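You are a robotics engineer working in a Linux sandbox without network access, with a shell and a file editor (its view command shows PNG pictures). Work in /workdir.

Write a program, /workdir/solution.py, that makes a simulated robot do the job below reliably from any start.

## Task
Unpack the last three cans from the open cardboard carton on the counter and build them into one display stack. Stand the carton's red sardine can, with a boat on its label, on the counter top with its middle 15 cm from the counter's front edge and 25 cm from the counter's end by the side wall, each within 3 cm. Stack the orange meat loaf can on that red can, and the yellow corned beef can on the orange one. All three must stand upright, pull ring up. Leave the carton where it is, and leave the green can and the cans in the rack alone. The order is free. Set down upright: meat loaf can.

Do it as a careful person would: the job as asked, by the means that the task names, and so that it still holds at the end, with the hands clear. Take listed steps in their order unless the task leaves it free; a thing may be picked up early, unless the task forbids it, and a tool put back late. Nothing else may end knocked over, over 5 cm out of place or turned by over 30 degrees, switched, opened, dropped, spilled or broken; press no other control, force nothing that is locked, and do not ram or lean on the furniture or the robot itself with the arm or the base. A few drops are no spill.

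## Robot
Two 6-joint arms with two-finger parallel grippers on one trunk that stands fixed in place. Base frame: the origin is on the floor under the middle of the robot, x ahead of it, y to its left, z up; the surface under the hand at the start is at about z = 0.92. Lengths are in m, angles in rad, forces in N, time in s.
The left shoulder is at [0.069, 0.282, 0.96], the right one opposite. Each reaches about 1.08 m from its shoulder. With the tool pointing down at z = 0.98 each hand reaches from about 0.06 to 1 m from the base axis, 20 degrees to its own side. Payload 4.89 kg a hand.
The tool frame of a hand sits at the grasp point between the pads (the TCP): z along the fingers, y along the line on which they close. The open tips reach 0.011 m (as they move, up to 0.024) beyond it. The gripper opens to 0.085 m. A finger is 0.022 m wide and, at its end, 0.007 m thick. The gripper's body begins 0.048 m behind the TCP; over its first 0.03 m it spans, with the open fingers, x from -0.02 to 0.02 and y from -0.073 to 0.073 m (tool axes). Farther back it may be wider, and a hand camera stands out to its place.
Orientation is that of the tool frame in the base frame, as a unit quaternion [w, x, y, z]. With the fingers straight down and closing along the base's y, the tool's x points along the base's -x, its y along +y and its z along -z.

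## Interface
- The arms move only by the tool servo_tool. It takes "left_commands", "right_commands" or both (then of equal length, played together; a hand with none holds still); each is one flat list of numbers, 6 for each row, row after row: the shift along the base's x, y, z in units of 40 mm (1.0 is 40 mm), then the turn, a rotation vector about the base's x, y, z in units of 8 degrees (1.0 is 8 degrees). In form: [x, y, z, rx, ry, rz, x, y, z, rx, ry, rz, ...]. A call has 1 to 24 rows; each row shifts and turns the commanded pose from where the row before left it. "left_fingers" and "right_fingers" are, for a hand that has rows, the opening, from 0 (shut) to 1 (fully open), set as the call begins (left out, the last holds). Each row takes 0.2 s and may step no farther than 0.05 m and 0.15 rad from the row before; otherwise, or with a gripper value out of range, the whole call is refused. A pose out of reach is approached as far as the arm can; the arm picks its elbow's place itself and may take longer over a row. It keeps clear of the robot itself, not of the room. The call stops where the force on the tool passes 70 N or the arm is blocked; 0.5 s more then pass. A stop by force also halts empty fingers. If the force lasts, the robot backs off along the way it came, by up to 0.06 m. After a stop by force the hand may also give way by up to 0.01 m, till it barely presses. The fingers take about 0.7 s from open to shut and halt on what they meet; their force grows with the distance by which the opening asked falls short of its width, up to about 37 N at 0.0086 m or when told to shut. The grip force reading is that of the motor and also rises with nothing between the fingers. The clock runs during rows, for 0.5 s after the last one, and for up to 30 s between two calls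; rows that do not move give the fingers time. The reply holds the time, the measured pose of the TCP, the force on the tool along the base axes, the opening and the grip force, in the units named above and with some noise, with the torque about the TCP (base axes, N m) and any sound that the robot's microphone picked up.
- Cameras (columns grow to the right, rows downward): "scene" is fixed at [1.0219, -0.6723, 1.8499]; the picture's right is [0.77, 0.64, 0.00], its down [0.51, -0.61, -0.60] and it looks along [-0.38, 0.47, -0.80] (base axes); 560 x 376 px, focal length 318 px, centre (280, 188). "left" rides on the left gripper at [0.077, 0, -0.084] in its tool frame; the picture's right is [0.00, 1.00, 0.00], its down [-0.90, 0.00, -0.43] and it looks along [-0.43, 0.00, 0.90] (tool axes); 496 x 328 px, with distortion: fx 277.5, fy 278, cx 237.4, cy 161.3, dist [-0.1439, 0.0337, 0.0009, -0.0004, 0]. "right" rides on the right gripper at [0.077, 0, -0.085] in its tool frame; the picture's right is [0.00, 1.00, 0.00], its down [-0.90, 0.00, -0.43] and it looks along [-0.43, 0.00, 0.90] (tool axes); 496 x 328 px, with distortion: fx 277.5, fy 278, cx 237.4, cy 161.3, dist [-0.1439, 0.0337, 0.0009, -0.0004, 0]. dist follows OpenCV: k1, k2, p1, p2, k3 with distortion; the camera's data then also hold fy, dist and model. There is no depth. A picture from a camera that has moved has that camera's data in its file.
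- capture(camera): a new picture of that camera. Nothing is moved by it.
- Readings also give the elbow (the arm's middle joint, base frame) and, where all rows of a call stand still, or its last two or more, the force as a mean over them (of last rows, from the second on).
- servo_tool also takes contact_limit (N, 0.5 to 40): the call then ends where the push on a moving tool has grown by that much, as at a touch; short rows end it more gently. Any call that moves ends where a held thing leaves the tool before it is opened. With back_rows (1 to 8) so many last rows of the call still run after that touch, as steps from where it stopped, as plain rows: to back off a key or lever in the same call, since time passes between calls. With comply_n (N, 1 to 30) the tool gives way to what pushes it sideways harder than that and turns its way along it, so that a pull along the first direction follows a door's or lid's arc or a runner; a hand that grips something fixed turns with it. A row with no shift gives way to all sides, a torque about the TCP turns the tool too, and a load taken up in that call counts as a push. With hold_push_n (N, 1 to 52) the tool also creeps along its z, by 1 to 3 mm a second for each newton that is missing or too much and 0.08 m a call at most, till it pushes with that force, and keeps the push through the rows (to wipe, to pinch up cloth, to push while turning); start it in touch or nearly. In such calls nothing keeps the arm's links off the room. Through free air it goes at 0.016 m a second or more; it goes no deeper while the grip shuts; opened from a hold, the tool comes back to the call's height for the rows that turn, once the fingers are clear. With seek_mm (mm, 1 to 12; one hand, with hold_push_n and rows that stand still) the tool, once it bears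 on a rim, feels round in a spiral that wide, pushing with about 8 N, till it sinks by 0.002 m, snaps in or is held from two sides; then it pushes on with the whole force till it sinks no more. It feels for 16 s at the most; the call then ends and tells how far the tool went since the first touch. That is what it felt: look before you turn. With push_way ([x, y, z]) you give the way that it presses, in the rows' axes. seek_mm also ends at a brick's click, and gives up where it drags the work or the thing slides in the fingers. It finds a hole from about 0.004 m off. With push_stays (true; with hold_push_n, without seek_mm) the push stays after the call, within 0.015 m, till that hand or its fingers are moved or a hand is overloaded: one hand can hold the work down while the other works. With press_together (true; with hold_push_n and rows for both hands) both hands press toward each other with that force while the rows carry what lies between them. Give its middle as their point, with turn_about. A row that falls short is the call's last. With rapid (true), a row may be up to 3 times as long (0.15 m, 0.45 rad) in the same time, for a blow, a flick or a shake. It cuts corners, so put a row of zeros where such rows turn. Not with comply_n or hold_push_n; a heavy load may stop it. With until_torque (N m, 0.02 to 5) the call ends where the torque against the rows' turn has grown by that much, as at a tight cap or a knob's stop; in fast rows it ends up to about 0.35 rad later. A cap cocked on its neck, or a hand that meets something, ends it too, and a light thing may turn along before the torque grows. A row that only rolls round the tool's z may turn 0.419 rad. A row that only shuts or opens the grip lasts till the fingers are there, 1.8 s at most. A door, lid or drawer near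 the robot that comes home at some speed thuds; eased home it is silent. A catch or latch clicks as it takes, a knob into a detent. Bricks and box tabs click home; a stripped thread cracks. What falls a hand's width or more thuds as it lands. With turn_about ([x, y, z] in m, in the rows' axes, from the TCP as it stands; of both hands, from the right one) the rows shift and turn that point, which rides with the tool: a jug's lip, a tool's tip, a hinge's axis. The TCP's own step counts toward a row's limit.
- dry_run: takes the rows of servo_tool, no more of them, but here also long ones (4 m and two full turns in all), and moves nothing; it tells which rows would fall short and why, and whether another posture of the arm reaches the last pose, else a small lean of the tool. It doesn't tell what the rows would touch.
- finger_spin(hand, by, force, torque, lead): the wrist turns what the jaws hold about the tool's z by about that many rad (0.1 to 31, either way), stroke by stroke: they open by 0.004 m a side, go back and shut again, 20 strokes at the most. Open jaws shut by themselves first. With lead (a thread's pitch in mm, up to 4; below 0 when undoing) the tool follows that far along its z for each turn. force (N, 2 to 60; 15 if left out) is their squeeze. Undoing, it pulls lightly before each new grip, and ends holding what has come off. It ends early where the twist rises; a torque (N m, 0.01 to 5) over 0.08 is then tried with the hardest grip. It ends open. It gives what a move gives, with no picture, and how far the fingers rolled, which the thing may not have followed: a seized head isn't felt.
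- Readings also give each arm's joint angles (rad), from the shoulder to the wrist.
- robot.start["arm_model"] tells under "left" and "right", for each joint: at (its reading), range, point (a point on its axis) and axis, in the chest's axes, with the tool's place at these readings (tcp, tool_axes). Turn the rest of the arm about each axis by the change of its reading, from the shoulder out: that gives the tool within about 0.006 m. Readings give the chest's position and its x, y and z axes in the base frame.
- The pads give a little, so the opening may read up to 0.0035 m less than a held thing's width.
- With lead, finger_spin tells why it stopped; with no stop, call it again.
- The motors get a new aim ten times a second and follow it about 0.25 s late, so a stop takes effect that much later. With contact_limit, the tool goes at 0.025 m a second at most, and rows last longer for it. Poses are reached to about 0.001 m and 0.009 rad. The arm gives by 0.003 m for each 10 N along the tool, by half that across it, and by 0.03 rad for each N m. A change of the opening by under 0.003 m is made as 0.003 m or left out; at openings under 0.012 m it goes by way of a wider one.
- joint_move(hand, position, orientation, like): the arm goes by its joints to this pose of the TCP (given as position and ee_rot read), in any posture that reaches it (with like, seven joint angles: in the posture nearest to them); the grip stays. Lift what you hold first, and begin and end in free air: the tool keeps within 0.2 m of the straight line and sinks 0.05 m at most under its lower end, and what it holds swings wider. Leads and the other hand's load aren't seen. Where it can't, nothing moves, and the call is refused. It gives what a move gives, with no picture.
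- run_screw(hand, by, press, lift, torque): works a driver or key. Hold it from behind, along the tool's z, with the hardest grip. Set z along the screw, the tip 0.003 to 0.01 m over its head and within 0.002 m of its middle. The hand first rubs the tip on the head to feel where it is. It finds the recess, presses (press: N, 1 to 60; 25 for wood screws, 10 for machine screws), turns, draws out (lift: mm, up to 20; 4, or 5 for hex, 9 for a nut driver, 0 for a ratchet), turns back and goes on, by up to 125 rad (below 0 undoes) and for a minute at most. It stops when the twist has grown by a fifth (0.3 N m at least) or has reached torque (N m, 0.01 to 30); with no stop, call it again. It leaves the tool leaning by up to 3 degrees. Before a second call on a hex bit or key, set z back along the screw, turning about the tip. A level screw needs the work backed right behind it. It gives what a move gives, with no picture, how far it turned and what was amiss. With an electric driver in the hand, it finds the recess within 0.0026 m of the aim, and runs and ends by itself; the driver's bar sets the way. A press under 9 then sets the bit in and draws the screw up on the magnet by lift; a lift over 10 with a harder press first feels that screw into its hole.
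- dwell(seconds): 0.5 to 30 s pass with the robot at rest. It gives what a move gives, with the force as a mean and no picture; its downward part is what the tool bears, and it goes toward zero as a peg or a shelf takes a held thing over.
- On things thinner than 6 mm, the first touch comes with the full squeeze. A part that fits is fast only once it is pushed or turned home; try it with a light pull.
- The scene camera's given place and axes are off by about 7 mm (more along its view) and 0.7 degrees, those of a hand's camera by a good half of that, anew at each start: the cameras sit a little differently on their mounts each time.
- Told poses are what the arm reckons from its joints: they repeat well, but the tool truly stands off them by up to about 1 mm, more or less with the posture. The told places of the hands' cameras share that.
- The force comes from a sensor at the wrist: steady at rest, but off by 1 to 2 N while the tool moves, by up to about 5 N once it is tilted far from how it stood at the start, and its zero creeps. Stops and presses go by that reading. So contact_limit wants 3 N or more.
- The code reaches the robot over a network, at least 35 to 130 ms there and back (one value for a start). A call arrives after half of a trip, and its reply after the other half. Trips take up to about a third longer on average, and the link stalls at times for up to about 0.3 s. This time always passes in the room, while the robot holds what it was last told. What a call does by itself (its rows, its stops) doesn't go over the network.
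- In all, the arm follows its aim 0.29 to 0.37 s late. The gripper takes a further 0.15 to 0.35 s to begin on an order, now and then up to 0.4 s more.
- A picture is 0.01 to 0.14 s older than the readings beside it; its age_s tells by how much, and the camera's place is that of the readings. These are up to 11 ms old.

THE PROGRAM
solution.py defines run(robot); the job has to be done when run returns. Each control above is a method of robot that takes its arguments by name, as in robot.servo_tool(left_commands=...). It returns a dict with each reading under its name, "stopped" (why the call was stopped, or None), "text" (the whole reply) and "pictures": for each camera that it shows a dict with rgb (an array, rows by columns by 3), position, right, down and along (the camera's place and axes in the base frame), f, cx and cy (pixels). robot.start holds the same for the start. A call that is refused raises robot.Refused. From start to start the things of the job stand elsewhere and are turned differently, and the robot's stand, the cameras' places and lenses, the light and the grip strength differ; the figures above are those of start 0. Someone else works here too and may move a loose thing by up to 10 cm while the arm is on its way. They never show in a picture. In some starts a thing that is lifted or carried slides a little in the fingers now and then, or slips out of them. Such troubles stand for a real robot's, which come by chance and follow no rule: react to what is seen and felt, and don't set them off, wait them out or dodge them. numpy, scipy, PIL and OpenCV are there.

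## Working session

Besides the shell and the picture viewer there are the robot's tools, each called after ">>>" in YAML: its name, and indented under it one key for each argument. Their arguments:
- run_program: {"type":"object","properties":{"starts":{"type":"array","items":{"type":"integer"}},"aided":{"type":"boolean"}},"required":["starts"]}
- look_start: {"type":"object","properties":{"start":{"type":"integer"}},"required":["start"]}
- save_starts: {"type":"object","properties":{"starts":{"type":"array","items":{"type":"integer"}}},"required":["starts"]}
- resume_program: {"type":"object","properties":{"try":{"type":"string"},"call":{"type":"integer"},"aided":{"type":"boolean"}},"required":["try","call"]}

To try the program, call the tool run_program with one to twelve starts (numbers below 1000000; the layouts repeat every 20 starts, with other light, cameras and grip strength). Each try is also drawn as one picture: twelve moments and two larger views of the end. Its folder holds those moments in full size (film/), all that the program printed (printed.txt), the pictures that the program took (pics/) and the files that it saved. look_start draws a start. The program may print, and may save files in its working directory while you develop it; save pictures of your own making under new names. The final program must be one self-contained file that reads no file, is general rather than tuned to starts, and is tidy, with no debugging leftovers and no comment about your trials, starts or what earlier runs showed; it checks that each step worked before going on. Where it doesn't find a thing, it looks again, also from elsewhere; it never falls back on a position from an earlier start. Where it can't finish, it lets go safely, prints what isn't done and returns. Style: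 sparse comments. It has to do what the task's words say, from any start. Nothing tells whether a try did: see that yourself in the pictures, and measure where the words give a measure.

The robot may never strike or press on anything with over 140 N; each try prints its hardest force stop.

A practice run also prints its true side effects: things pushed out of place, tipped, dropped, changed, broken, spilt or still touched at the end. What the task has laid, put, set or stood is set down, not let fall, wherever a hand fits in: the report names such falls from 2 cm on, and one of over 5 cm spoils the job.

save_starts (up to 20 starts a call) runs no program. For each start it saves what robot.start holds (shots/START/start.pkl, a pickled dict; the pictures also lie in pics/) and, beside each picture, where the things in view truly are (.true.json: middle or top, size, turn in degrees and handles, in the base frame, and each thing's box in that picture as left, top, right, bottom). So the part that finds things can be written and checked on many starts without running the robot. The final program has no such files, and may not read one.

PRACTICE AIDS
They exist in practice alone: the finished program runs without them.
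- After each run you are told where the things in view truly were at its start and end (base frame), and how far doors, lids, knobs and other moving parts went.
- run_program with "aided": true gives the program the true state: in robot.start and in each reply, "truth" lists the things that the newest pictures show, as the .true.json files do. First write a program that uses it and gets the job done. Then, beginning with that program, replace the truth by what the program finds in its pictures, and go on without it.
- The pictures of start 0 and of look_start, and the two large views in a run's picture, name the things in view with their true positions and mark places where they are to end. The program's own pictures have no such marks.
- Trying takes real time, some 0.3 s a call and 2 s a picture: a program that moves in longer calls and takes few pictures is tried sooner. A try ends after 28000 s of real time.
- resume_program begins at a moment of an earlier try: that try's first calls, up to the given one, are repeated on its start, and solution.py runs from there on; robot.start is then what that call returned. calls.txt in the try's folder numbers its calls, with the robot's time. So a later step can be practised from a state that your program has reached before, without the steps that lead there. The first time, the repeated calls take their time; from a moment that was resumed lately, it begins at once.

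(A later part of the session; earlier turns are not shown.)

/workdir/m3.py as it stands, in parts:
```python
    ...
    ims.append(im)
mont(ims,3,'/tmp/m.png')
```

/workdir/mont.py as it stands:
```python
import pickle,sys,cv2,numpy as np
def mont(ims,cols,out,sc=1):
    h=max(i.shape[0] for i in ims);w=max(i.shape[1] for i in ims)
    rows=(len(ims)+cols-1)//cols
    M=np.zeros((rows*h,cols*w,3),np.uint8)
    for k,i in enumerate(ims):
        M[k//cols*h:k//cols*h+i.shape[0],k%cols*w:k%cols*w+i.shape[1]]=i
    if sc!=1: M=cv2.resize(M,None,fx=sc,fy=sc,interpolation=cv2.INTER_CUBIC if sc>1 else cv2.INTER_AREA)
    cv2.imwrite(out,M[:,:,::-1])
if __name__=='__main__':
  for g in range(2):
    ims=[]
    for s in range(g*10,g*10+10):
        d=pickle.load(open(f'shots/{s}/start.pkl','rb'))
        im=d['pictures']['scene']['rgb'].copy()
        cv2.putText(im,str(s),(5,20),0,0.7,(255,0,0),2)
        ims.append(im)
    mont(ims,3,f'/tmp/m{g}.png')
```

>>> run_program:
  starts: [1,2,3,4,5,20]
  aided: true

```text
start 1: the program ran to its end; ended at 144 s after 111 calls; force stops 0; side effects: none; picture: runs/004_start1/film.png
truly, at the start (base frame, m): boat-label sardine can middle [0.65, 0.093, 0.968], turned -90.0 degrees; counter top top [0.67, 0.15, 0.92], turned -90.0 degrees; meat loaf can middle [0.59, 0.168, 0.968], turned -90.0 degrees; corned beef can middle [0.65, 0.243, 0.968], turned -90.0 degrees; sardine carton right flap middle [0.62, -0.003, 1.017], turned to 186.0 degrees (shut 0.0, open 194.0); sardine carton front flap middle [0.508, 0.168, 0.983], turned to 248.0 degrees (shut 0.0, open 252.0); sardine carton left flap middle [0.62, 0.338, 1.017], turned to 186.0 degrees (shut 0.0, open 194.0); cloth drawer middle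 [0.548, -0.141, 0.848], slid to 0.0 (shut 0.0, open 0.28); sardine carton middle [0.62, 0.168, 0.97], turned -90.0 degrees; fish-label sardine can middle [0.77, -0.162, 0.964], turned -90.0 degrees; sardine carton back flap middle [0.76, 0.168, 1.016], turned to 192.1 degrees (shut 0.0, open 196.0)
truly, at the end (base frame, m): boat-label sardine can middle [0.538, -0.217, 0.964], turned -34.0 degrees; counter top top [0.67, 0.15, 0.92], turned -90.0 degrees; meat loaf can middle [0.538, -0.218, 1.051], turned -124.0 degrees; corned beef can middle [0.538, -0.218, 1.139], turned -35.0 degrees; sardine carton left flap middle [0.62, 0.338, 1.017], turned to 186.0 degrees (shut 0.0, open 194.0); sardine carton front flap middle [0.508, 0.168, 0.983], turned to 248.0 degrees (shut 0.0, open 252.0); sardine carton middle [0.62, 0.168, 0.97], turned -90.0 degrees; sardine carton back flap middle [0.76, 0.168, 1.016], turned to 192.1 degrees (shut 0.0, open 196.0); sardine carton right flap middle [0.62, -0.003, 1.017], turned to 186.0 degrees (shut 0.0, open 194.0)
truly, parts that move: sardine carton right flap turns from 0 (shut) to 194 (open) degrees: 186 at the start, 186 to 186 on the way, 186 at the end; sardine carton front flap turns from 0 (shut) to 252 (open) degrees: 248 at the start, 248 to 248 on the way, 248 at the end; sardine carton left flap turns from 0 (shut) to 194 (open) degrees: 186 at the start, 186 to 186 on the way, 186 at the end; cloth drawer slides from 0 (shut) to 280 (open) mm: 0 at the start, 0 to 0 on the way, 0 at the end; sardine carton back flap turns from 0 (shut) to 196 (open) degrees: 192.1 at the start, 192.1 to 192.1 on the way, 192.1 at the end; card drawer slides from 0 (shut) to 280 (open) mm: 0 at the start, 0 to 0 on the way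, 0 at the end
01] 0
left 106.8 [0.65  0.243 1.13 ] [0.6496, 0.2433, 1.1294] F [-0.2, 0.4, -2.2] w 0.0538 39.7  []
held [ 0.0004 -0.0003 -0.0284] 0
  moved 110.4 corned beef can [0.522, -0.121, 1.101] 0
left 110.4 [ 0.5213 -0.1202  1.1294] [0.5212, -0.1211, 1.129] F [0.1, 0.5, -2.2] w 0.0538 39.5  []
held [ 0.0008  0.0001 -0.028 ] 0
  moved 112.6 corned beef can [0.48, -0.092, 0.979] 0
left 112.6 [ 0.4792 -0.0921  1.007 ] [0.479, -0.092, 1.0075] F [-0.3, 0.2, -1.8] w 0.0538 39.4  []
held [ 0.001   0.     -0.0285] 0
  moved 114.9 corned beef can [0.48, -0.093, 0.964] 0
left 114.9 [ 0.4792 -0.0921  0.982 ] [0.4792, -0.0922, 0.9929] F [-0.3, 0.6, -2.0] w 0.0538 39.8 stopped in row 8 (left hand): the force on the tool changed by as much []
left 116.4 [ 0.4792 -0.0922  0.9929] [0.4793, -0.0922, 0.993] F [0.0, 0.7, -0.9] w 0.0851 0.0  []
left 117.9 [ 0.4792 -0.0921  1.068 ] [0.4789, -0.0919, 1.0674] F [0.2, 0.3, -0.8] w 0.0851 0.1  []
left 121.4 [0.52  0.268 1.2  ] [0.5202, 0.2677, 1.1997] F [-0.2, -0.3, -0.4] w 0.0851 0.1  []
right 124.2 [ 0.48  -0.092  1.12 ] [0.4794, -0.0915, 1.1195] F [0.4, -0.5, 0.1] w 0.0669 0.0  []
right 125.6 [ 0.48  -0.092  1.05 ] [0.4798, -0.0932, 1.0506] F [-0.2, 0.2, 0.5] w 0.0669 0.0  []
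right 127.8 [ 0.48  -0.092  0.972] [0.4806, -0.0919, 0.9722] F [-0.4, -0.1, 0.1] w 0.0669 0.0  []
right 130.0 [ 0.4806 -0.0919  0.9722] [0.4807, -0.0921, 0.9731] F [-0.1, -1.1, 2.8] w 0.0573 38.3  []
  moved 132.0 corned beef can [0.48, -0.093, 1.119] 1
right 132.0 [ 0.48  -0.092  1.13 ] [0.4801, -0.0922, 1.1289] F [0.1, 0.2, -1.8] w 0.056 33.4  []
held [-0.0001 -0.0008 -0.0099] 1
  moved 134.8 corned beef can [0.585, -0.203, 1.212] 1
right 134.8 [ 0.5858 -0.2032  1.223 ] [0.5857, -0.2028, 1.2226] F [0.0, -0.3, -1.5] w 0.0557 32.9  []
held [-0.0007 -0.0002 -0.0106] 1
  moved 136.4 corned beef can [0.538, -0.218, 1.154] 1
right 136.4 [ 0.5387 -0.2178  1.1646] [0.5385, -0.2182, 1.1647] F [-0.1, -0.4, -1.5] w 0.0557 32.3  []
held [-0.0005  0.0002 -0.0107] 1
  moved 138.7 corned beef can [0.539, -0.218, 1.139] 1
right 138.7 [ 0.5387 -0.2178  1.1396] [0.5391, -0.2176, 1.1495] F [0.3, -0.1, -1.3] w 0.0557 31.8 stopped in row 8 (right hand): the force on the tool changed by as muc []
right 140.3 [ 0.5391 -0.2176  1.1495] [0.5392, -0.2176, 1.1495] F [0.3, -0.1, 0.5] w 0.0851 0.1  []
right 141.8 [ 0.5387 -0.2178  1.243 ] [0.5382, -0.2183, 1.2431] F [0.0, -0.5, 0.2] w 0.0851 0.0  []
right 144.4 [ 0.42 -0.35  1.25] [0.4195, -0.35, 1.2503] F [0.3, -0.5, 0.7] w 0.0851 0.0  []

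start 2: the program ran to its end; ended at 66 s after 52 calls; force stops 0; side effects: none; picture: runs/004_start2/film.png
truly, at the start (base frame, m): boat-label sardine can middle [0.7, 0.084, 0.968], turned -90.0 degrees; counter top top [0.72, 0.15, 0.92], turned -90.0 degrees; meat loaf can middle [0.64, 0.159, 0.968], turned -90.0 degrees; corned beef can middle [0.7, 0.234, 0.968], turned -90.0 degrees; sardine carton front flap middle [0.558, 0.159, 0.983], turned to 248.0 degrees (shut 0.0, open 252.0); sardine carton right flap middle [0.67, -0.012, 1.017], turned to 186.0 degrees (shut 0.0, open 194.0); sardine carton left flap middle [0.67, 0.33, 1.017], turned to 186.0 degrees (shut 0.0, open 194.0); sardine carton middle [0.67, 0.159, 0.97], turned -90.0 degrees; cloth drawer middle [0.598, -0.141, 0.848], slid to 0.0 (shut 0.0, open 0.28); sardine carton back flap middle [0.81, 0.159, 1.016], turned to 192.1 degrees (shut 0.0, open 196.0); fish-label sardine can middle [0.82, -0.171, 0.964], turned -90.0 degrees
truly, at the end (base frame, m): boat-label sardine can middle [0.588, -0.217, 0.964], turned -32.0 degrees; counter top top [0.72, 0.15, 0.92], turned -90.0 degrees; meat loaf can middle [0.64, 0.154, 0.968], turned -90.0 degrees; corned beef can middle [0.7, 0.234, 0.968], turned -90.0 degrees; sardine carton front flap middle [0.558, 0.159, 0.983], turned to 248.0 degrees (shut 0.0, open 252.0); sardine carton middle [0.67, 0.159, 0.97], turned -90.0 degrees; sardine carton back flap middle [0.81, 0.159, 1.016], turned to 192.1 degrees (shut 0.0, open 196.0); sardine carton right flap middle [0.67, -0.012, 1.017], turned to 186.0 degrees (shut 0.0, open 194.0); sardine carton left flap middle [0.67, 0.33, 1.017], turned to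 186.0 degrees (shut 0.0, open 194.0); card drawer middle [0.598, 0.432, 0.848], slid to 0.0 (shut 0.0, open 0.28); cloth drawer middle [0.598, -0.141, 0.848], slid to 0.0 (shut 0.0, open 0.28); fish-label sardine can middle [0.82, -0.171, 0.964], turned -90.0 degrees
truly, parts that move: sardine carton front flap turns from 0 (shut) to 252 (open) degrees: 248 at the start, 248 to 248 on the way, 248 at the end; sardine carton right flap turns from 0 (shut) to 194 (open) degrees: 186 at the start, 186 to 186 on the way, 186 at the end; sardine carton left flap turns from 0 (shut) to 194 (open) degrees: 186 at the start, 186 to 186 on the way, 186 at the end; cloth drawer slides from 0 (shut) to 280 (open) mm: 0 at the start, 0 to 0 on the way, 0 at the end; sardine carton back flap turns from 0 (shut) to 196 (open) degrees: 192.1 at the start, 192.1 to 192.1 on the way, 192.1 at the end; card drawer slides from 0 (shut) to 280 (open) mm: 0 at the start, 0 to 0 on the way, 0 at the end
.636, -0.204, 1.121] 0
  moved 42.8 crossed-out price card [0.97, -0.34, 0.92] 0
right 42.8 [ 0.6358 -0.2032  1.13  ] [0.6357, -0.2034, 1.1295] F [0.2, 0.2, -1.2] w 0.0592 25.0  []
  moved None crossed-out price card [0.97, -0.22, 0.92] 0
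  moved None crossed-out price card [0.97, -0.34, 0.92] 0
held [ 0.0003 -0.0006 -0.0085] 0
  moved 45.0 boat-label sardine can [0.588, -0.218, 0.979] 0
  moved 45.0 crossed-out price card [0.97, -0.22, 0.92] 0
  moved 45.0 crossed-out price card [0.97, -0.34, 0.92] 0
right 45.0 [ 0.5877 -0.2174  0.9875] [0.5881, -0.2173, 0.9875] F [0.1, -0.5, -1.9] w 0.0592 24.8  []
  moved None crossed-out price card [0.97, -0.22, 0.92] 0
  moved None crossed-out price card [0.97, -0.34, 0.92] 0
held [-1.0e-04 -7.0e-04 -8.5e-03] 0
  moved 47.4 boat-label sardine can [0.588, -0.217, 0.964] 0
  moved 47.4 crossed-out price card [0.97, -0.22, 0.92] 0
  moved 47.4 crossed-out price card [0.97, -0.34, 0.92] 0
right 47.4 [ 0.5877 -0.2174  0.9625] [0.5881, -0.217, 0.9723] F [0.1, 0.0, 0.7] w 0.0592 24.4 stopped in row 8 (right hand): the force on the tool changed by as muc []
  moved 49.0 crossed-out price card [0.97, -0.22, 0.92] 0
  moved 49.0 crossed-out price card [0.97, -0.34, 0.92] 0
right 49.0 [ 0.5881 -0.217   0.9723] [0.5881, -0.2171, 0.9723] F [0.2, 0.2, -0.1] w 0.0853 0.1  []
  moved 50.6 crossed-out price card [0.97, -0.22, 0.92] 0
  moved 50.6 crossed-out price card [0.97, -0.34, 0.92] 0
right 50.6 [ 0.5877 -0.2174  1.068 ] [0.5875, -0.2175, 1.0678] F [-0.4, 0.3, 0.1] w 0.0853 0.1  []
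  moved None crossed-out price card [0.97, -0.22, 0.92] 0
  moved None crossed-out price card [0.97, -0.34, 0.92] 0
right 54.2 [ 0.42 -0.35  1.25] [0.4198, -0.3503, 1.2499] F [-0.2, 1.0, -0.5] w 0.0853 0.1  []
left 56.0 [0.64  0.159 1.12 ] [0.6397, 0.1591, 1.1194] F [-0.2, -0.2, 0.2] w 0.0668 0.1  []
left 57.5 [0.64  0.159 1.05 ] [0.6404, 0.159, 1.0503] F [-0.1, 0.0, 0.4] w 0.0668 0.0  []
left 59.4 [0.64  0.159 0.996] [0.6398, 0.1594, 0.9956] F [0.0, 0.0, 0.7] w 0.0668 0.1  []
left 61.5 [0.6398 0.1594 0.9956] [0.6398, 0.1595, 0.9958] F [0.0, 0.1, 0.8] w 0.0536 27.5  []
  moved 63.3 meat loaf can [0.64, 0.154, 0.968] 0
left 63.3 [0.64  0.159 1.13 ] [0.6396, 0.1589, 1.1177] F [0.2, 0.2, 0.4] w 0.0 1.6 stopped in row 5 (left hand): the held thing left the tool; the comman []
held [ 0.0004 -0.0049 -0.1497] 0
LOST {'name': 'meat loaf can', 'centre': [0.64, 0.154, 0.968], 'size': [0.054, 0.054, 0.088], 'yaw': -90.0, 'tilt': 0, 'foot_top_z': [0.924, 1.011]}

start 3: the program ran to its end; ended at 19 s after 16 calls; force stops 0; side effects: boat-label sardine can was let fall 3 cm into its place; picture: runs/004_start3/film.png
truly, at the start (base frame, m): boat-label sardine can middle [0.7, 0.143, 0.968], turned -90.0 degrees; counter top top [0.72, 0.2, 0.92], turned -90.0 degrees; meat loaf can middle [0.64, 0.218, 0.968], turned -90.0 degrees; corned beef can middle [0.7, 0.293, 0.968], turned -90.0 degrees; sardine carton front flap middle [0.558, 0.218, 0.983], turned to 248.0 degrees (shut 0.0, open 252.0); sardine carton left flap middle [0.67, 0.389, 1.017], turned to 186.0 degrees (shut 0.0, open 194.0); sardine carton right flap middle [0.67, 0.047, 1.017], turned to 186.0 degrees (shut 0.0, open 194.0); sardine carton middle [0.67, 0.218, 0.97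], turned -90.0 degrees; cloth drawer middle [0.598, -0.091, 0.848], slid to 0.0 (shut 0.0, open 0.28)
truly, at the end (base frame, m): boat-label sardine can middle [0.706, 0.143, 0.968], turned -91.0 degrees; counter top top [0.72, 0.2, 0.92], turned -90.0 degrees; meat loaf can middle [0.64, 0.218, 0.968], turned -90.0 degrees; corned beef can middle [0.7, 0.293, 0.968], turned -90.0 degrees; sardine carton right flap middle [0.67, 0.047, 1.017], turned to 186.0 degrees (shut 0.0, open 194.0); sardine carton back flap middle [0.81, 0.218, 1.016], turned to 192.1 degrees (shut 0.0, open 196.0); sardine carton middle [0.67, 0.218, 0.97], turned -90.0 degrees; sardine carton front flap middle [0.558, 0.218, 0.983], turned to 248.0 degrees (shut 0.0, open 252.0); sardine carton left flap middle [0.67, 0.389, 1.017], turned to 186.0 degrees (shut 0.0, open 194.0); fish-label sardine can middle [0.82, -0.112, 0.964], turned -90.0 degrees; cloth drawer middle [0.598, -0.091, 0.848], slid to 0.0 (shut 0.0, open 0.28)
truly, parts that move: sardine carton front flap turns from 0 (shut) to 252 (open) degrees: 248 at the start, 248 to 248 on the way, 248 at the end; sardine carton left flap turns from 0 (shut) to 194 (open) degrees: 186 at the start, 186 to 186 on the way, 186 at the end; sardine carton right flap turns from 0 (shut) to 194 (open) degrees: 186 at the start, 186 to 186 on the way, 186 at the end; cloth drawer slides from 0 (shut) to 280 (open) mm: 0 at the start, 0 to 0 on the way, 0 at the end; sardine carton back flap turns from 0 (shut) to 196 (open) degrees: 192.1 at the start, 192.1 to 192.1 on the way, 192.1 at the end; card drawer slides from 0 (shut) to 280 (open) mm: 0 at the start, 0 to 0 on the way, 0 at the end
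{'boat-label sardine can': [0.7, 0.143, 0.968], 'meat loaf can': [0.64, 0.218, 0.968], 'corned beef can': [0.7, 0.293, 0.968]}
right 2.7 [ 0.42 -0.35  1.25] [0.4201, -0.3496, 1.2498] F [0.1, 0.6, -0.1] w 0.0853 0.1  []
left 5.4 [0.67  0.218 1.2  ] [0.6695, 0.2179, 1.2] F [-0.7, -0.1, 0.2] w 0.0853 0.0  []
left 8.6 [0.7   0.143 1.12 ] [0.6996, 0.1437, 1.1195] F [-0.3, 0.0, 0.4] w 0.0665 0.0  []
left 10.1 [0.7   0.143 1.05 ] [0.7005, 0.1437, 1.0495] F [-0.4, 0.1, 0.9] w 0.0665 0.0  []
left 11.9 [0.7   0.143 0.996] [0.7, 0.1428, 0.9966] F [-0.1, 0.3, 0.0] w 0.0665 0.0  []
left 14.1 [0.7    0.1428 0.9966] [0.7, 0.1425, 0.997] F [-0.2, 0.0, 2.4] w 0.0535 39.5  []
  moved 15.7 boat-label sardine can [0.706, 0.143, 0.968] 0
left 15.7 [0.7   0.143 1.13 ] [0.6991, 0.1427, 1.1171] F [-0.1, 0.3, 0.3] w 0.0 3.6 stopped in row 5 (left hand): the held thing left the tool; the comman []
held [ 0.0069  0.0003 -0.1491] 0
LOST {'name': 'boat-label sardine can', 'centre': [0.706, 0.143, 0.968], 'size': [0.054, 0.054, 0.088], 'yaw': -91.0, 'tilt': 0, 'foot_top_z': [0.924, 1.011]}

start 4: the program ran to its end; ended at 143 s after 111 calls; force stops 0; side effects: none; picture: runs/004_start4/film.png
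truly, at the start (base frame, m): boat-label sardine can middle [0.65, 0.137, 0.968], turned -90.0 degrees; counter top top [0.67, 0.2, 0.92], turned -90.0 degrees; meat loaf can middle [0.59, 0.212, 0.968], turned -90.0 degrees; corned beef can middle [0.65, 0.287, 0.968], turned -90.0 degrees; sardine carton left flap middle [0.62, 0.382, 1.017], turned to 186.0 degrees (shut 0.0, open 194.0); sardine carton front flap middle [0.508, 0.212, 0.983], turned to 248.0 degrees (shut 0.0, open 252.0); sardine carton right flap middle [0.62, 0.041, 1.017], turned to 186.0 degrees (shut 0.0, open 194.0); sardine carton middle [0.62, 0.212, 0.97], turned -90.0 degrees; sardine carton back flap middle [0.76, 0.212, 1.016], turned to 192.1 degrees (shut 0.0, open 196.0); card drawer middle [0.548, 0.482, 0.848], slid to 0.0 (shut 0.0, open 0.28)
truly, at the end (base frame, m): boat-label sardine can middle [0.539, -0.167, 0.964], turned -35.0 degrees; counter top top [0.67, 0.2, 0.92], turned -90.0 degrees; meat loaf can middle [0.539, -0.168, 1.051], turned -125.0 degrees; corned beef can middle [0.538, -0.168, 1.139], turned -35.0 degrees; sardine carton left flap middle [0.62, 0.382, 1.017], turned to 186.0 degrees (shut 0.0, open 194.0); sardine carton front flap middle [0.509, 0.212, 0.983], turned to 248.0 degrees (shut 0.0, open 252.0); sardine carton middle [0.62, 0.212, 0.97], turned -90.0 degrees; sardine carton back flap middle [0.76, 0.212, 1.016], turned to 192.1 degrees (shut 0.0, open 196.0); sardine carton right flap middle [0.62, 0.041, 1.017], turned to 186.0 degrees (shut 0.0, open 194.0)
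truly, parts that move: sardine carton left flap turns from 0 (shut) to 194 (open) degrees: 186 at the start, 186 to 186 on the way, 186 at the end; sardine carton front flap turns from 0 (shut) to 252 (open) degrees: 248 at the start, 248 to 248 on the way, 248 at the end; sardine carton right flap turns from 0 (shut) to 194 (open) degrees: 186 at the start, 186 to 186 on the way, 186 at the end; sardine carton back flap turns from 0 (shut) to 196 (open) degrees: 192.1 at the start, 192.1 to 192.1 on the way, 192.1 at the end; card drawer slides from 0 (shut) to 280 (open) mm: 0 at the start, 0 to 0 on the way, 0 at the end; cloth drawer slides from 0 (shut) to 280 (open) mm: 0 at the start, 0 to 0 on the way, 0 at the end
8, 1.101] 1
left 105.8 [0.65  0.287 1.13 ] [0.6498, 0.2876, 1.1294] F [-0.1, 0.2, -2.3] w 0.0535 29.9  []
held [ 0.0002  0.0004 -0.0284] 1
  moved 109.4 corned beef can [0.522, -0.076, 1.101] 0
left 109.4 [ 0.5213 -0.0762  1.1294] [0.5214, -0.0767, 1.1296] F [-0.2, 0.1, -2.2] w 0.0535 30.3  []
held [-0.0004  0.0007 -0.0286] 0
  moved 111.5 corned beef can [0.481, -0.048, 0.979] 0
left 111.5 [ 0.4804 -0.0487  1.0076] [0.4805, -0.0485, 1.0076] F [0.1, -0.3, -1.8] w 0.0535 30.1  []
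held [ 0.0005  0.0005 -0.0286] 0
  moved 113.7 corned beef can [0.481, -0.049, 0.964] 0
left 113.7 [ 0.4804 -0.0487  0.9826] [0.4805, -0.0487, 0.9925] F [-0.6, 0.1, 0.5] w 0.0535 30.6 stopped in row 8 (left hand): the force on the tool changed by as much []
left 115.0 [ 0.4805 -0.0487  0.9925] [0.4805, -0.0487, 0.9925] F [-0.3, -0.2, 0.2] w 0.0852 0.2  []
left 116.3 [ 0.4804 -0.0487  1.068 ] [0.4801, -0.0483, 1.0679] F [-0.4, 0.3, -0.6] w 0.0852 0.0  []
left 119.7 [0.52  0.312 1.2  ] [0.5205, 0.3115, 1.2] F [0.0, 0.1, 0.0] w 0.0852 0.1  []
right 122.8 [ 0.481 -0.049  1.12 ] [0.4807, -0.0485, 1.1206] F [0.4, -0.3, 0.1] w 0.066 0.1  []
right 124.1 [ 0.481 -0.049  1.05 ] [0.4811, -0.0493, 1.0504] F [0.2, 0.3, 0.6] w 0.066 0.0  []
right 126.3 [ 0.481 -0.049  0.972] [0.4812, -0.0494, 0.9716] F [0.5, 0.1, 0.6] w 0.066 0.0  []
right 128.3 [ 0.4812 -0.0494  0.9716] [0.4809, -0.0496, 0.9725] F [0.2, 0.0, 2.9] w 0.0571 28.8  []
  moved 130.2 corned beef can [0.481, -0.049, 1.118] 1
right 130.2 [ 0.481 -0.049  1.13 ] [0.4811, -0.0485, 1.1286] F [-0.3, -0.1, -2.3] w 0.0547 29.3  []
held [-0.0001 -0.0005 -0.0106] 1
  moved 132.8 corned beef can [0.586, -0.153, 1.212] 1
right 132.8 [ 0.5858 -0.1532  1.223 ] [0.5855, -0.1532, 1.2231] F [0.0, 0.0, -1.6] w 0.0547 30.3  []
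held [ 0.0005  0.0002 -0.0111] 1
  moved 134.3 corned beef can [0.537, -0.169, 1.154] 1
right 134.3 [ 0.5375 -0.1682  1.1651] [0.5372, -0.1684, 1.1652] F [0.4, 0.2, -1.5] w 0.0547 29.8  []
held [-0.0002  0.0004 -0.0112] 1
  moved 136.6 corned beef can [0.538, -0.168, 1.139] 0
right 136.6 [ 0.5375 -0.1682  1.1401] [0.5378, -0.1684, 1.1498] F [0.2, -0.2, -1.2] w 0.0547 30.2 stopped in row 8 (right hand): the force on the tool changed by as muc []
right 138.5 [ 0.5378 -0.1684  1.1498] [0.5379, -0.1684, 1.1498] F [0.2, 0.0, 1.0] w 0.0852 0.1  []
right 140.0 [ 0.5375 -0.1682  1.243 ] [0.5375, -0.1672, 1.2428] F [0.8, -0.2, 0.2] w 0.0852 0.1  []
right 143.0 [ 0.42 -0.35  1.25] [0.4193, -0.3507, 1.25] F [-0.3, 0.9, 0.0] w 0.0852 0.0  []

start 5: the program ran to its end; ended at 44 s after 36 calls; force stops 0; side effects: red front tipped; picture: runs/004_start5/film.png
truly, at the start (base frame, m): boat-label sardine can middle [0.71, 0.025, 0.968], turned -90.0 degrees; counter top top [0.72, 0.1, 0.92], turned -90.0 degrees; meat loaf can middle [0.65, 0.1, 0.968], turned -90.0 degrees; corned beef can middle [0.71, 0.175, 0.968], turned -90.0 degrees; sardine carton front flap middle [0.568, 0.1, 0.983], turned to 248.0 degrees (shut 0.0, open 252.0); sardine carton left flap middle [0.68, 0.27, 1.017], turned to 186.0 degrees (shut 0.0, open 194.0); sardine carton middle [0.68, 0.1, 0.97], turned -90.0 degrees; sardine carton right flap middle [0.68, -0.071, 1.017], turned to 186.0 degrees (shut 0.0, open 194.0); sardine carton back flap middle [0.82, 0.1, 1.016], turned to 192.1 degrees (shut 0.0, open 196.0); card drawer middle [0.598, 0.382, 0.848], slid to 0.0 (shut 0.0, open 0.28)
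truly, at the end (base frame, m): boat-label sardine can middle [0.48, -0.217, 0.947], turned -42.0 degrees; counter top top [0.72, 0.1, 0.92], turned -90.0 degrees; meat loaf can middle [0.65, 0.1, 0.968], turned -90.0 degrees; corned beef can middle [0.71, 0.175, 0.968], turned -90.0 degrees; sardine carton right flap middle [0.68, -0.071, 1.017], turned to 186.0 degrees (shut 0.0, open 194.0); sardine carton left flap middle [0.68, 0.27, 1.017], turned to 186.0 degrees (shut 0.0, open 194.0); sardine carton front flap middle [0.568, 0.1, 0.983], turned to 248.0 degrees (shut 0.0, open 252.0); fish-label sardine can middle [0.83, -0.23, 0.964], turned -90.0 degrees; sardine carton middle [0.68, 0.1, 0.97], turned -90.0 degrees; cloth drawer middle [0.598, -0.191, 0.848], slid to 0.0 (shut 0.0, open 0.28); price card middle [0.78, -0.4, 0.92], turned -82.0 degrees; sardine carton back flap middle [0.82, 0.1, 1.016], turned to 192.1 degrees (shut 0.0, open 196.0); price card middle [0.89, -0.39, 0.92], turned -96.0 degrees; crossed-out price card middle [0.97, -0.27, 0.92], turned -94.0 degrees; crossed-out price card middle [0.97, -0.39, 0.92], turned -85.0 degrees
truly, parts that move: sardine carton front flap turns from 0 (shut) to 252 (open) degrees: 248 at the start, 248 to 248 on the way, 248 at the end; sardine carton left flap turns from 0 (shut) to 194 (open) degrees: 186 at the start, 186 to 186 on the way, 186 at the end; sardine carton right flap turns from 0 (shut) to 194 (open) degrees: 186 at the start, 186 to 186 on the way, 186 at the end; sardine carton back flap turns from 0 (shut) to 196 (open) degrees: 192.1 at the start, 192.1 to 192.1 on the way, 192.1 at the end; card drawer slides from 0 (shut) to 280 (open) mm: 0 at the start, 0 to 0 on the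 way, 0 at the end; cloth drawer slides from 0 (shut) to 280 (open) mm: 0 at the start, 0 to 0 on the way, 0 at the end
 18.0 boat-label sardine can [0.572, -0.189, 1.103] 1
left 18.0 [ 0.5713 -0.1882  1.13  ] [0.5709, -0.189, 1.1305] F [0.4, 0.1, -2.0] w 0.0538 35.9  []
held [ 0.0011  0.     -0.0285] 1
  moved 20.2 boat-label sardine can [0.531, -0.16, 0.979] 1
left 20.2 [ 0.5289 -0.16    1.0075] [0.5298, -0.1596, 1.0069] F [0.2, -0.3, -1.4] w 0.0538 35.7  []
held [ 0.0012 -0.0004 -0.0279] 1
  moved 22.6 boat-label sardine can [0.53, -0.16, 0.964] 1
left 22.6 [ 0.5289 -0.16    0.9825] [0.5287, -0.1598, 0.9919] F [0.5, -0.5, 0.7] w 0.0538 36.9 stopped in row 9 (left hand): the force on the tool changed by as much []
left 24.1 [ 0.5287 -0.1598  0.9919] [0.5287, -0.1598, 0.9919] F [0.4, -0.6, 0.3] w 0.0851 0.1  []
left 25.5 [ 0.5289 -0.16    1.068 ] [0.5286, -0.1596, 1.0674] F [0.1, 0.6, -0.4] w 0.0851 0.0  []
left 28.9 [0.58 0.2  1.2 ] [0.5811, 0.2006, 1.201] F [-0.2, -0.6, 0.0] w 0.0851 0.0  []
right 31.4 [ 0.53 -0.16  1.12] [0.5291, -0.1595, 1.1204] F [-0.2, -0.4, 0.4] w 0.0666 0.1  []
right 32.8 [ 0.53 -0.16  1.05] [0.5307, -0.1602, 1.0495] F [-0.3, 0.3, 0.0] w 0.0666 0.0  []
right 35.0 [ 0.53  -0.16   0.972] [0.5301, -0.16, 0.9725] F [-0.3, 0.2, 0.3] w 0.0666 0.0  []
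right 37.0 [ 0.5301 -0.16    0.9725] [0.5299, -0.16, 0.973] F [-0.4, -0.6, 2.4] w 0.0573 34.7  []
  moved 39.0 boat-label sardine can [0.479, -0.22, 0.949] 89
right 39.0 [ 0.53 -0.16  1.13] [0.5294, -0.16, 1.1294] F [-0.2, -0.3, -0.6] w 0.0474 0.0 stopped in row 6 (right hand): the held thing left the tool; the comma [('heard', 'thud')]
  moved None boat-label sardine can [0.48, -0.218, 0.947] 90
held [-0.0494 -0.058  -0.1824] 90
  moved 41.0 crossed-out price card [0.97, -0.39, 0.92] 0
right 41.0 [ 0.6358 -0.2532  1.1294] [0.636, -0.2532, 1.1296] F [-0.3, 0.4, -0.3] w 0.0 29.7  []
  moved None crossed-out price card [0.97, -0.27, 0.92] 0
  moved None crossed-out price card [0.97, -0.39, 0.92] 0
  moved 43.7 crossed-out price card [0.97, -0.27, 0.92] 0
  moved 43.7 crossed-out price card [0.97, -0.39, 0.92] 0
  moved None crossed-out price card [0.97, -0.27, 0.92] 0
  moved None crossed-out price card [0.97, -0.39, 0.92] 0
  moved None crossed-out price card [0.97, -0.27, 0.92] 0
  moved None crossed-out price card [0.97, -0.39, 0.92] 0
  moved None crossed-out price card [0.97, -0.27, 0.92] 0
  moved None crossed-out price card [0.97, -0.39, 0.92] 0
LOST {'name': 'boat-label sardine can', 'centre': [0.48, -0.217, 0.947], 'size': [0.054, 0.054, 0.088], 'yaw': -42.0, 'tilt': 90, 'foot_top_z': [0.916, 0.978]}

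start 20: the program ran to its end; ended at 87 s after 70 calls; force stops 0; side effects: none; picture: runs/004_start20/film.png
truly, at the start (base frame, m): boat-label sardine can middle [0.708, 0.075, 0.968], turned -90.0 degrees; counter top top [0.72, 0.15, 0.92], turned -90.0 degrees; meat loaf can middle [0.648, 0.15, 0.968], turned -90.0 degrees; corned beef can middle [0.708, 0.225, 0.968], turned -90.0 degrees; sardine carton left flap middle [0.678, 0.32, 1.017], turned to 186.0 degrees (shut 0.0, open 194.0); sardine carton front flap middle [0.566, 0.15, 0.983], turned to 248.0 degrees (shut 0.0, open 252.0); sardine carton middle [0.678, 0.15, 0.97], turned -90.0 degrees; sardine carton right flap middle [0.678, -0.021, 1.017], turned to 186.0 degrees (shut 0.0, open 194.0); sardine carton back flap middle [0.818, 0.15, 1.016], turned to 192.1 degrees (shut 0.0, open 196.0); card drawer middle [0.598, 0.432, 0.848], slid to 0.0 (shut 0.0, open 0.28)
truly, at the end (base frame, m): boat-label sardine can middle [0.589, -0.218, 0.964], turned -38.0 degrees; counter top top [0.72, 0.15, 0.92], turned -90.0 degrees; meat loaf can middle [0.5, -0.106, 0.964], turned 40.0 degrees; corned beef can middle [0.708, 0.225, 0.968], turned -90.0 degrees; sardine carton right flap middle [0.678, -0.021, 1.017], turned to 186.0 degrees (shut 0.0, open 194.0); sardine carton left flap middle [0.678, 0.32, 1.017], turned to 186.0 degrees (shut 0.0, open 194.0); sardine carton front flap middle [0.567, 0.15, 0.983], turned to 248.0 degrees (shut 0.0, open 252.0); cloth drawer middle [0.598, -0.141, 0.848], slid to 0.0 (shut 0.0, open 0.28); sardine carton middle [0.678, 0.15, 0.97], turned -90.0 degrees; sardine carton back flap middle [0.818, 0.15, 1.016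], turned to 192.1 degrees (shut 0.0, open 196.0); fish-label sardine can middle [0.828, -0.18, 0.964], turned -90.0 degrees; price card middle [0.78, -0.35, 0.92], turned -82.0 degrees
truly, parts that move: sardine carton left flap turns from 0 (shut) to 194 (open) degrees: 186 at the start, 186 to 186 on the way, 186 at the end; sardine carton front flap turns from 0 (shut) to 252 (open) degrees: 248 at the start, 248 to 248 on the way, 248 at the end; sardine carton right flap turns from 0 (shut) to 194 (open) degrees: 186 at the start, 186 to 186 on the way, 186 at the end; sardine carton back flap turns from 0 (shut) to 196 (open) degrees: 192.1 at the start, 192.1 to 192.1 on the way, 192.1 at the end; card drawer slides from 0 (shut) to 280 (open) mm: 0 at the start, 0 to 0 on the way, 0 at the end; cloth drawer slides from 0 (shut) to 280 (open) mm: 0 at the start, 0 to 0 on the way, 0 at the end
2169, 1.0678] F [-0.1, -0.3, -0.4] w 0.085 0.1  []
  moved None crossed-out price card [0.97, -0.22, 0.92] 0
  moved None crossed-out price card [0.97, -0.34, 0.92] 0
right 51.8 [ 0.42 -0.35  1.25] [0.4196, -0.3505, 1.2501] F [0.3, 0.1, -0.2] w 0.085 0.0  []
left 53.5 [0.648 0.15  1.12 ] [0.6481, 0.1502, 1.1193] F [0.1, -0.3, -0.2] w 0.0662 0.0  []
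left 54.9 [0.648 0.15  1.05 ] [0.6478, 0.1502, 1.0504] F [-0.1, -0.3, 0.6] w 0.0662 0.1  []
left 56.7 [0.648 0.15  0.996] [0.648, 0.1498, 0.9955] F [-0.1, 0.1, 0.7] w 0.0662 0.0  []
left 58.8 [0.648  0.1498 0.9955] [0.6481, 0.15, 0.9958] F [0.0, 0.1, 0.8] w 0.0536 33.0  []
  moved 60.6 meat loaf can [0.647, 0.15, 1.102] 1
left 60.6 [0.648 0.15  1.13 ] [0.6478, 0.1502, 1.1299] F [0.7, 0.3, -1.9] w 0.0536 33.0  []
held [-0.0008 -0.0002 -0.0279] 1
  moved 63.6 meat loaf can [0.571, -0.139, 1.101] 0
left 63.6 [ 0.5713 -0.1382  1.1299] [0.571, -0.1385, 1.1296] F [0.3, 0.2, -1.4] w 0.0536 32.4  []
held [ 0.     -0.0005 -0.0286] 0
  moved 65.8 meat loaf can [0.53, -0.11, 0.98] 0
left 65.8 [ 0.53   -0.1095  1.0076] [0.5305, -0.1093, 1.0079] F [0.3, 0.2, -1.1] w 0.0536 32.9  []
held [-0.0005 -0.0007 -0.0279] 0
  moved 68.1 meat loaf can [0.529, -0.11, 0.964] 0
left 68.1 [ 0.53   -0.1095  0.9826] [0.5291, -0.1092, 0.992] F [-0.2, 0.2, -1.9] w 0.0536 32.2 stopped in row 8 (left hand): the force on the tool changed by as much []
left 69.6 [ 0.5291 -0.1092  0.992 ] [0.5292, -0.1092, 0.992] F [-0.2, -0.2, -0.1] w 0.0853 0.1  []
left 70.9 [ 0.53   -0.1095  1.068 ] [0.5305, -0.1095, 1.0678] F [0.5, 0.1, -0.5] w 0.0853 0.1  []
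left 74.3 [0.578 0.25  1.2  ] [0.5787, 0.2507, 1.2006] F [0.0, -0.9, 0.1] w 0.0853 0.0  []
right 77.0 [ 0.529 -0.11   1.12 ] [0.5285, -0.1098, 1.1198] F [0.0, -0.1, 0.3] w 0.067 0.0  []
right 78.4 [ 0.529 -0.11   1.05 ] [0.5288, -0.1108, 1.0502] F [0.7, 0.0, 1.0] w 0.067 0.2  []
right 80.6 [ 0.529 -0.11   0.972] [0.5291, -0.11, 0.9718] F [0.1, 0.1, 0.2] w 0.067 0.0  []
right 82.5 [ 0.5291 -0.11    0.9718] [0.529, -0.1099, 0.9735] F [-0.3, -0.1, 3.1] w 0.0565 31.9  []
  moved 84.2 meat loaf can [0.497, -0.104, 0.964] 1
right 84.2 [ 0.529 -0.11   1.13 ] [0.5289, -0.1098, 1.1163] F [0.1, 0.7, 0.0] w 0.0313 2.3 stopped in row 6 (right hand): the held thing left the tool; the comma []
  moved None meat loaf can [0.5, -0.106, 0.964] 2
held [-0.0289  0.0038 -0.1523] 2
LOST {'name': 'meat loaf can', 'centre': [0.5, -0.106, 0.964], 'size': [0.054, 0.054, 0.088], 'yaw': 40.0, 'tilt': 0, 'foot_top_z': [0.92, 1.007]}
```

```bash
cd /workdir; for s in 1 2 3 4 5 20; do echo == $s; grep -E "^held" runs/004_start$s/printed.txt | awk '{$1="";printf "%s |",$0}' | sed 's/e-0[0-9]//g; s/  */ /g' | cut -c1-700; echo; grep moved runs/004_start$s/printed.txt | grep -v -E "price|boat-l|meat loaf|corned" | head -3; done; python3 - <<'E'
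from mont import *
import glob
fs=sorted(glob.glob('runs/004_start1/pics/*.png'))
fs=[f for f in fs if '/000_' not in f]
print(len(fs))
sel=fs[:15]+fs[-5:]
ims=[]
for f in sel:
    im=cv2.imread(f)[:,:,::-1].copy();cv2.putText(im,f.split('/')[-1][:-4],(5,20),0,0.6,(255,0,0),2);ims.append(im)
mont(ims,4,'/tmp/m.png')
E
```

```text
== 1
 [ 0.0006 0. -0.0271] 1 | [-0.0003 -0.0003 -0.0271] 0 | [ 0.0005 -0.0007 -0.0275] 0 | [-0.0002 0.0002 -0.0097] 1 | [ 1.0 -6.0 -9.9] 1 | [ 0.0005 0. -0.0105] 1 | [ 0. -0.0002 -0.0291] 1 | [ 0. -0.0002 -0.029 ] 1 | [ 1.00 1.00 -2.91] 1 | [ 0.0007 0.0005 -0.0086] 1 | [ 0.0007 0.0002 -0.0088] 0 | [ 0.0009 0. -0.0091] 0 | [ 0.0004 -0.0003 -0.0284] 0 | [ 0.0008 0.0001 -0.028 ] 0 | [ 0.001 0. -0.0285] 0 | [-0.0001 -0.0008 -0.0099] 1 | [-0.0007 -0.0002 -0.0106] 1 | [-0.0005 0.0002 -0.0107] 1 |

== 2
 [-0.0004 0.0004 -0.029 ] 0 | [-1.0 1.0 -3.2] 0 | [-0.0005 -0.0002 -0.0317] 0 | [ 2. 1. -8.] 0 | [ 0.0003 -0.0006 -0.0085] 0 | [-1.0 -7.0 -8.5] 0 | [ 0.0004 -0.0049 -0.1497] 0 |

== 3
 [ 0.0069 0.0003 -0.1491] 0 |

== 4
 [-0.0003 0.0006 -0.0291] 0 | [ 0.0004 -0.0005 -0.0286] 0 | [ 0.0008 0.0006 -0.0285] 0 | [ 0.0005 0. -0.0105] 1 | [ 0.0006 -0.0006 -0.0106] 1 | [ 1.40 1.00 -1.05] 1 | [ 0.0003 0.0002 -0.0279] 0 | [ 0.0004 -0.0001 -0.028 ] 0 | [ 0.0006 0.0004 -0.0279] 0 | [ 4.00 1.00 -1.09] 1 | [ 0.0003 -0.0005 -0.0106] 1 | [ 1.00 3.00 -1.11] 1 | [ 0.0002 0.0004 -0.0284] 1 | [-0.0004 0.0007 -0.0286] 0 | [ 0.0005 0.0005 -0.0286] 0 | [-0.0001 -0.0005 -0.0106] 1 | [ 0.0005 0.0002 -0.0111] 1 | [-0.0002 0.0004 -0.0112] 1 |

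== 5
 [ 0.0008 0.0003 -0.028 ] 0 | [ 0.0011 0. -0.0285] 1 | [ 0.0012 -0.0004 -0.0279] 1 | [-0.0494 -0.058 -0.1824] 90 |

== 20
 [ 1.00 -1.00 -2.83] 0 | [-0.001 -0.0004 -0.0299] 0 | [-0.0004 -0.0001 -0.0302] 0 | [-0.0002 -0.0012 -0.0095] 2 | [ 0. -0.001 -0.0105] 3 | [ 0.0006 -0.001 -0.01 ] 2 | [-0.0008 -0.0002 -0.0279] 1 | [ 0. -0.0005 -0.0286] 0 | [-0.0005 -0.0007 -0.0279] 0 | [-0.0289 0.0038 -0.1523] 2 |

43
```

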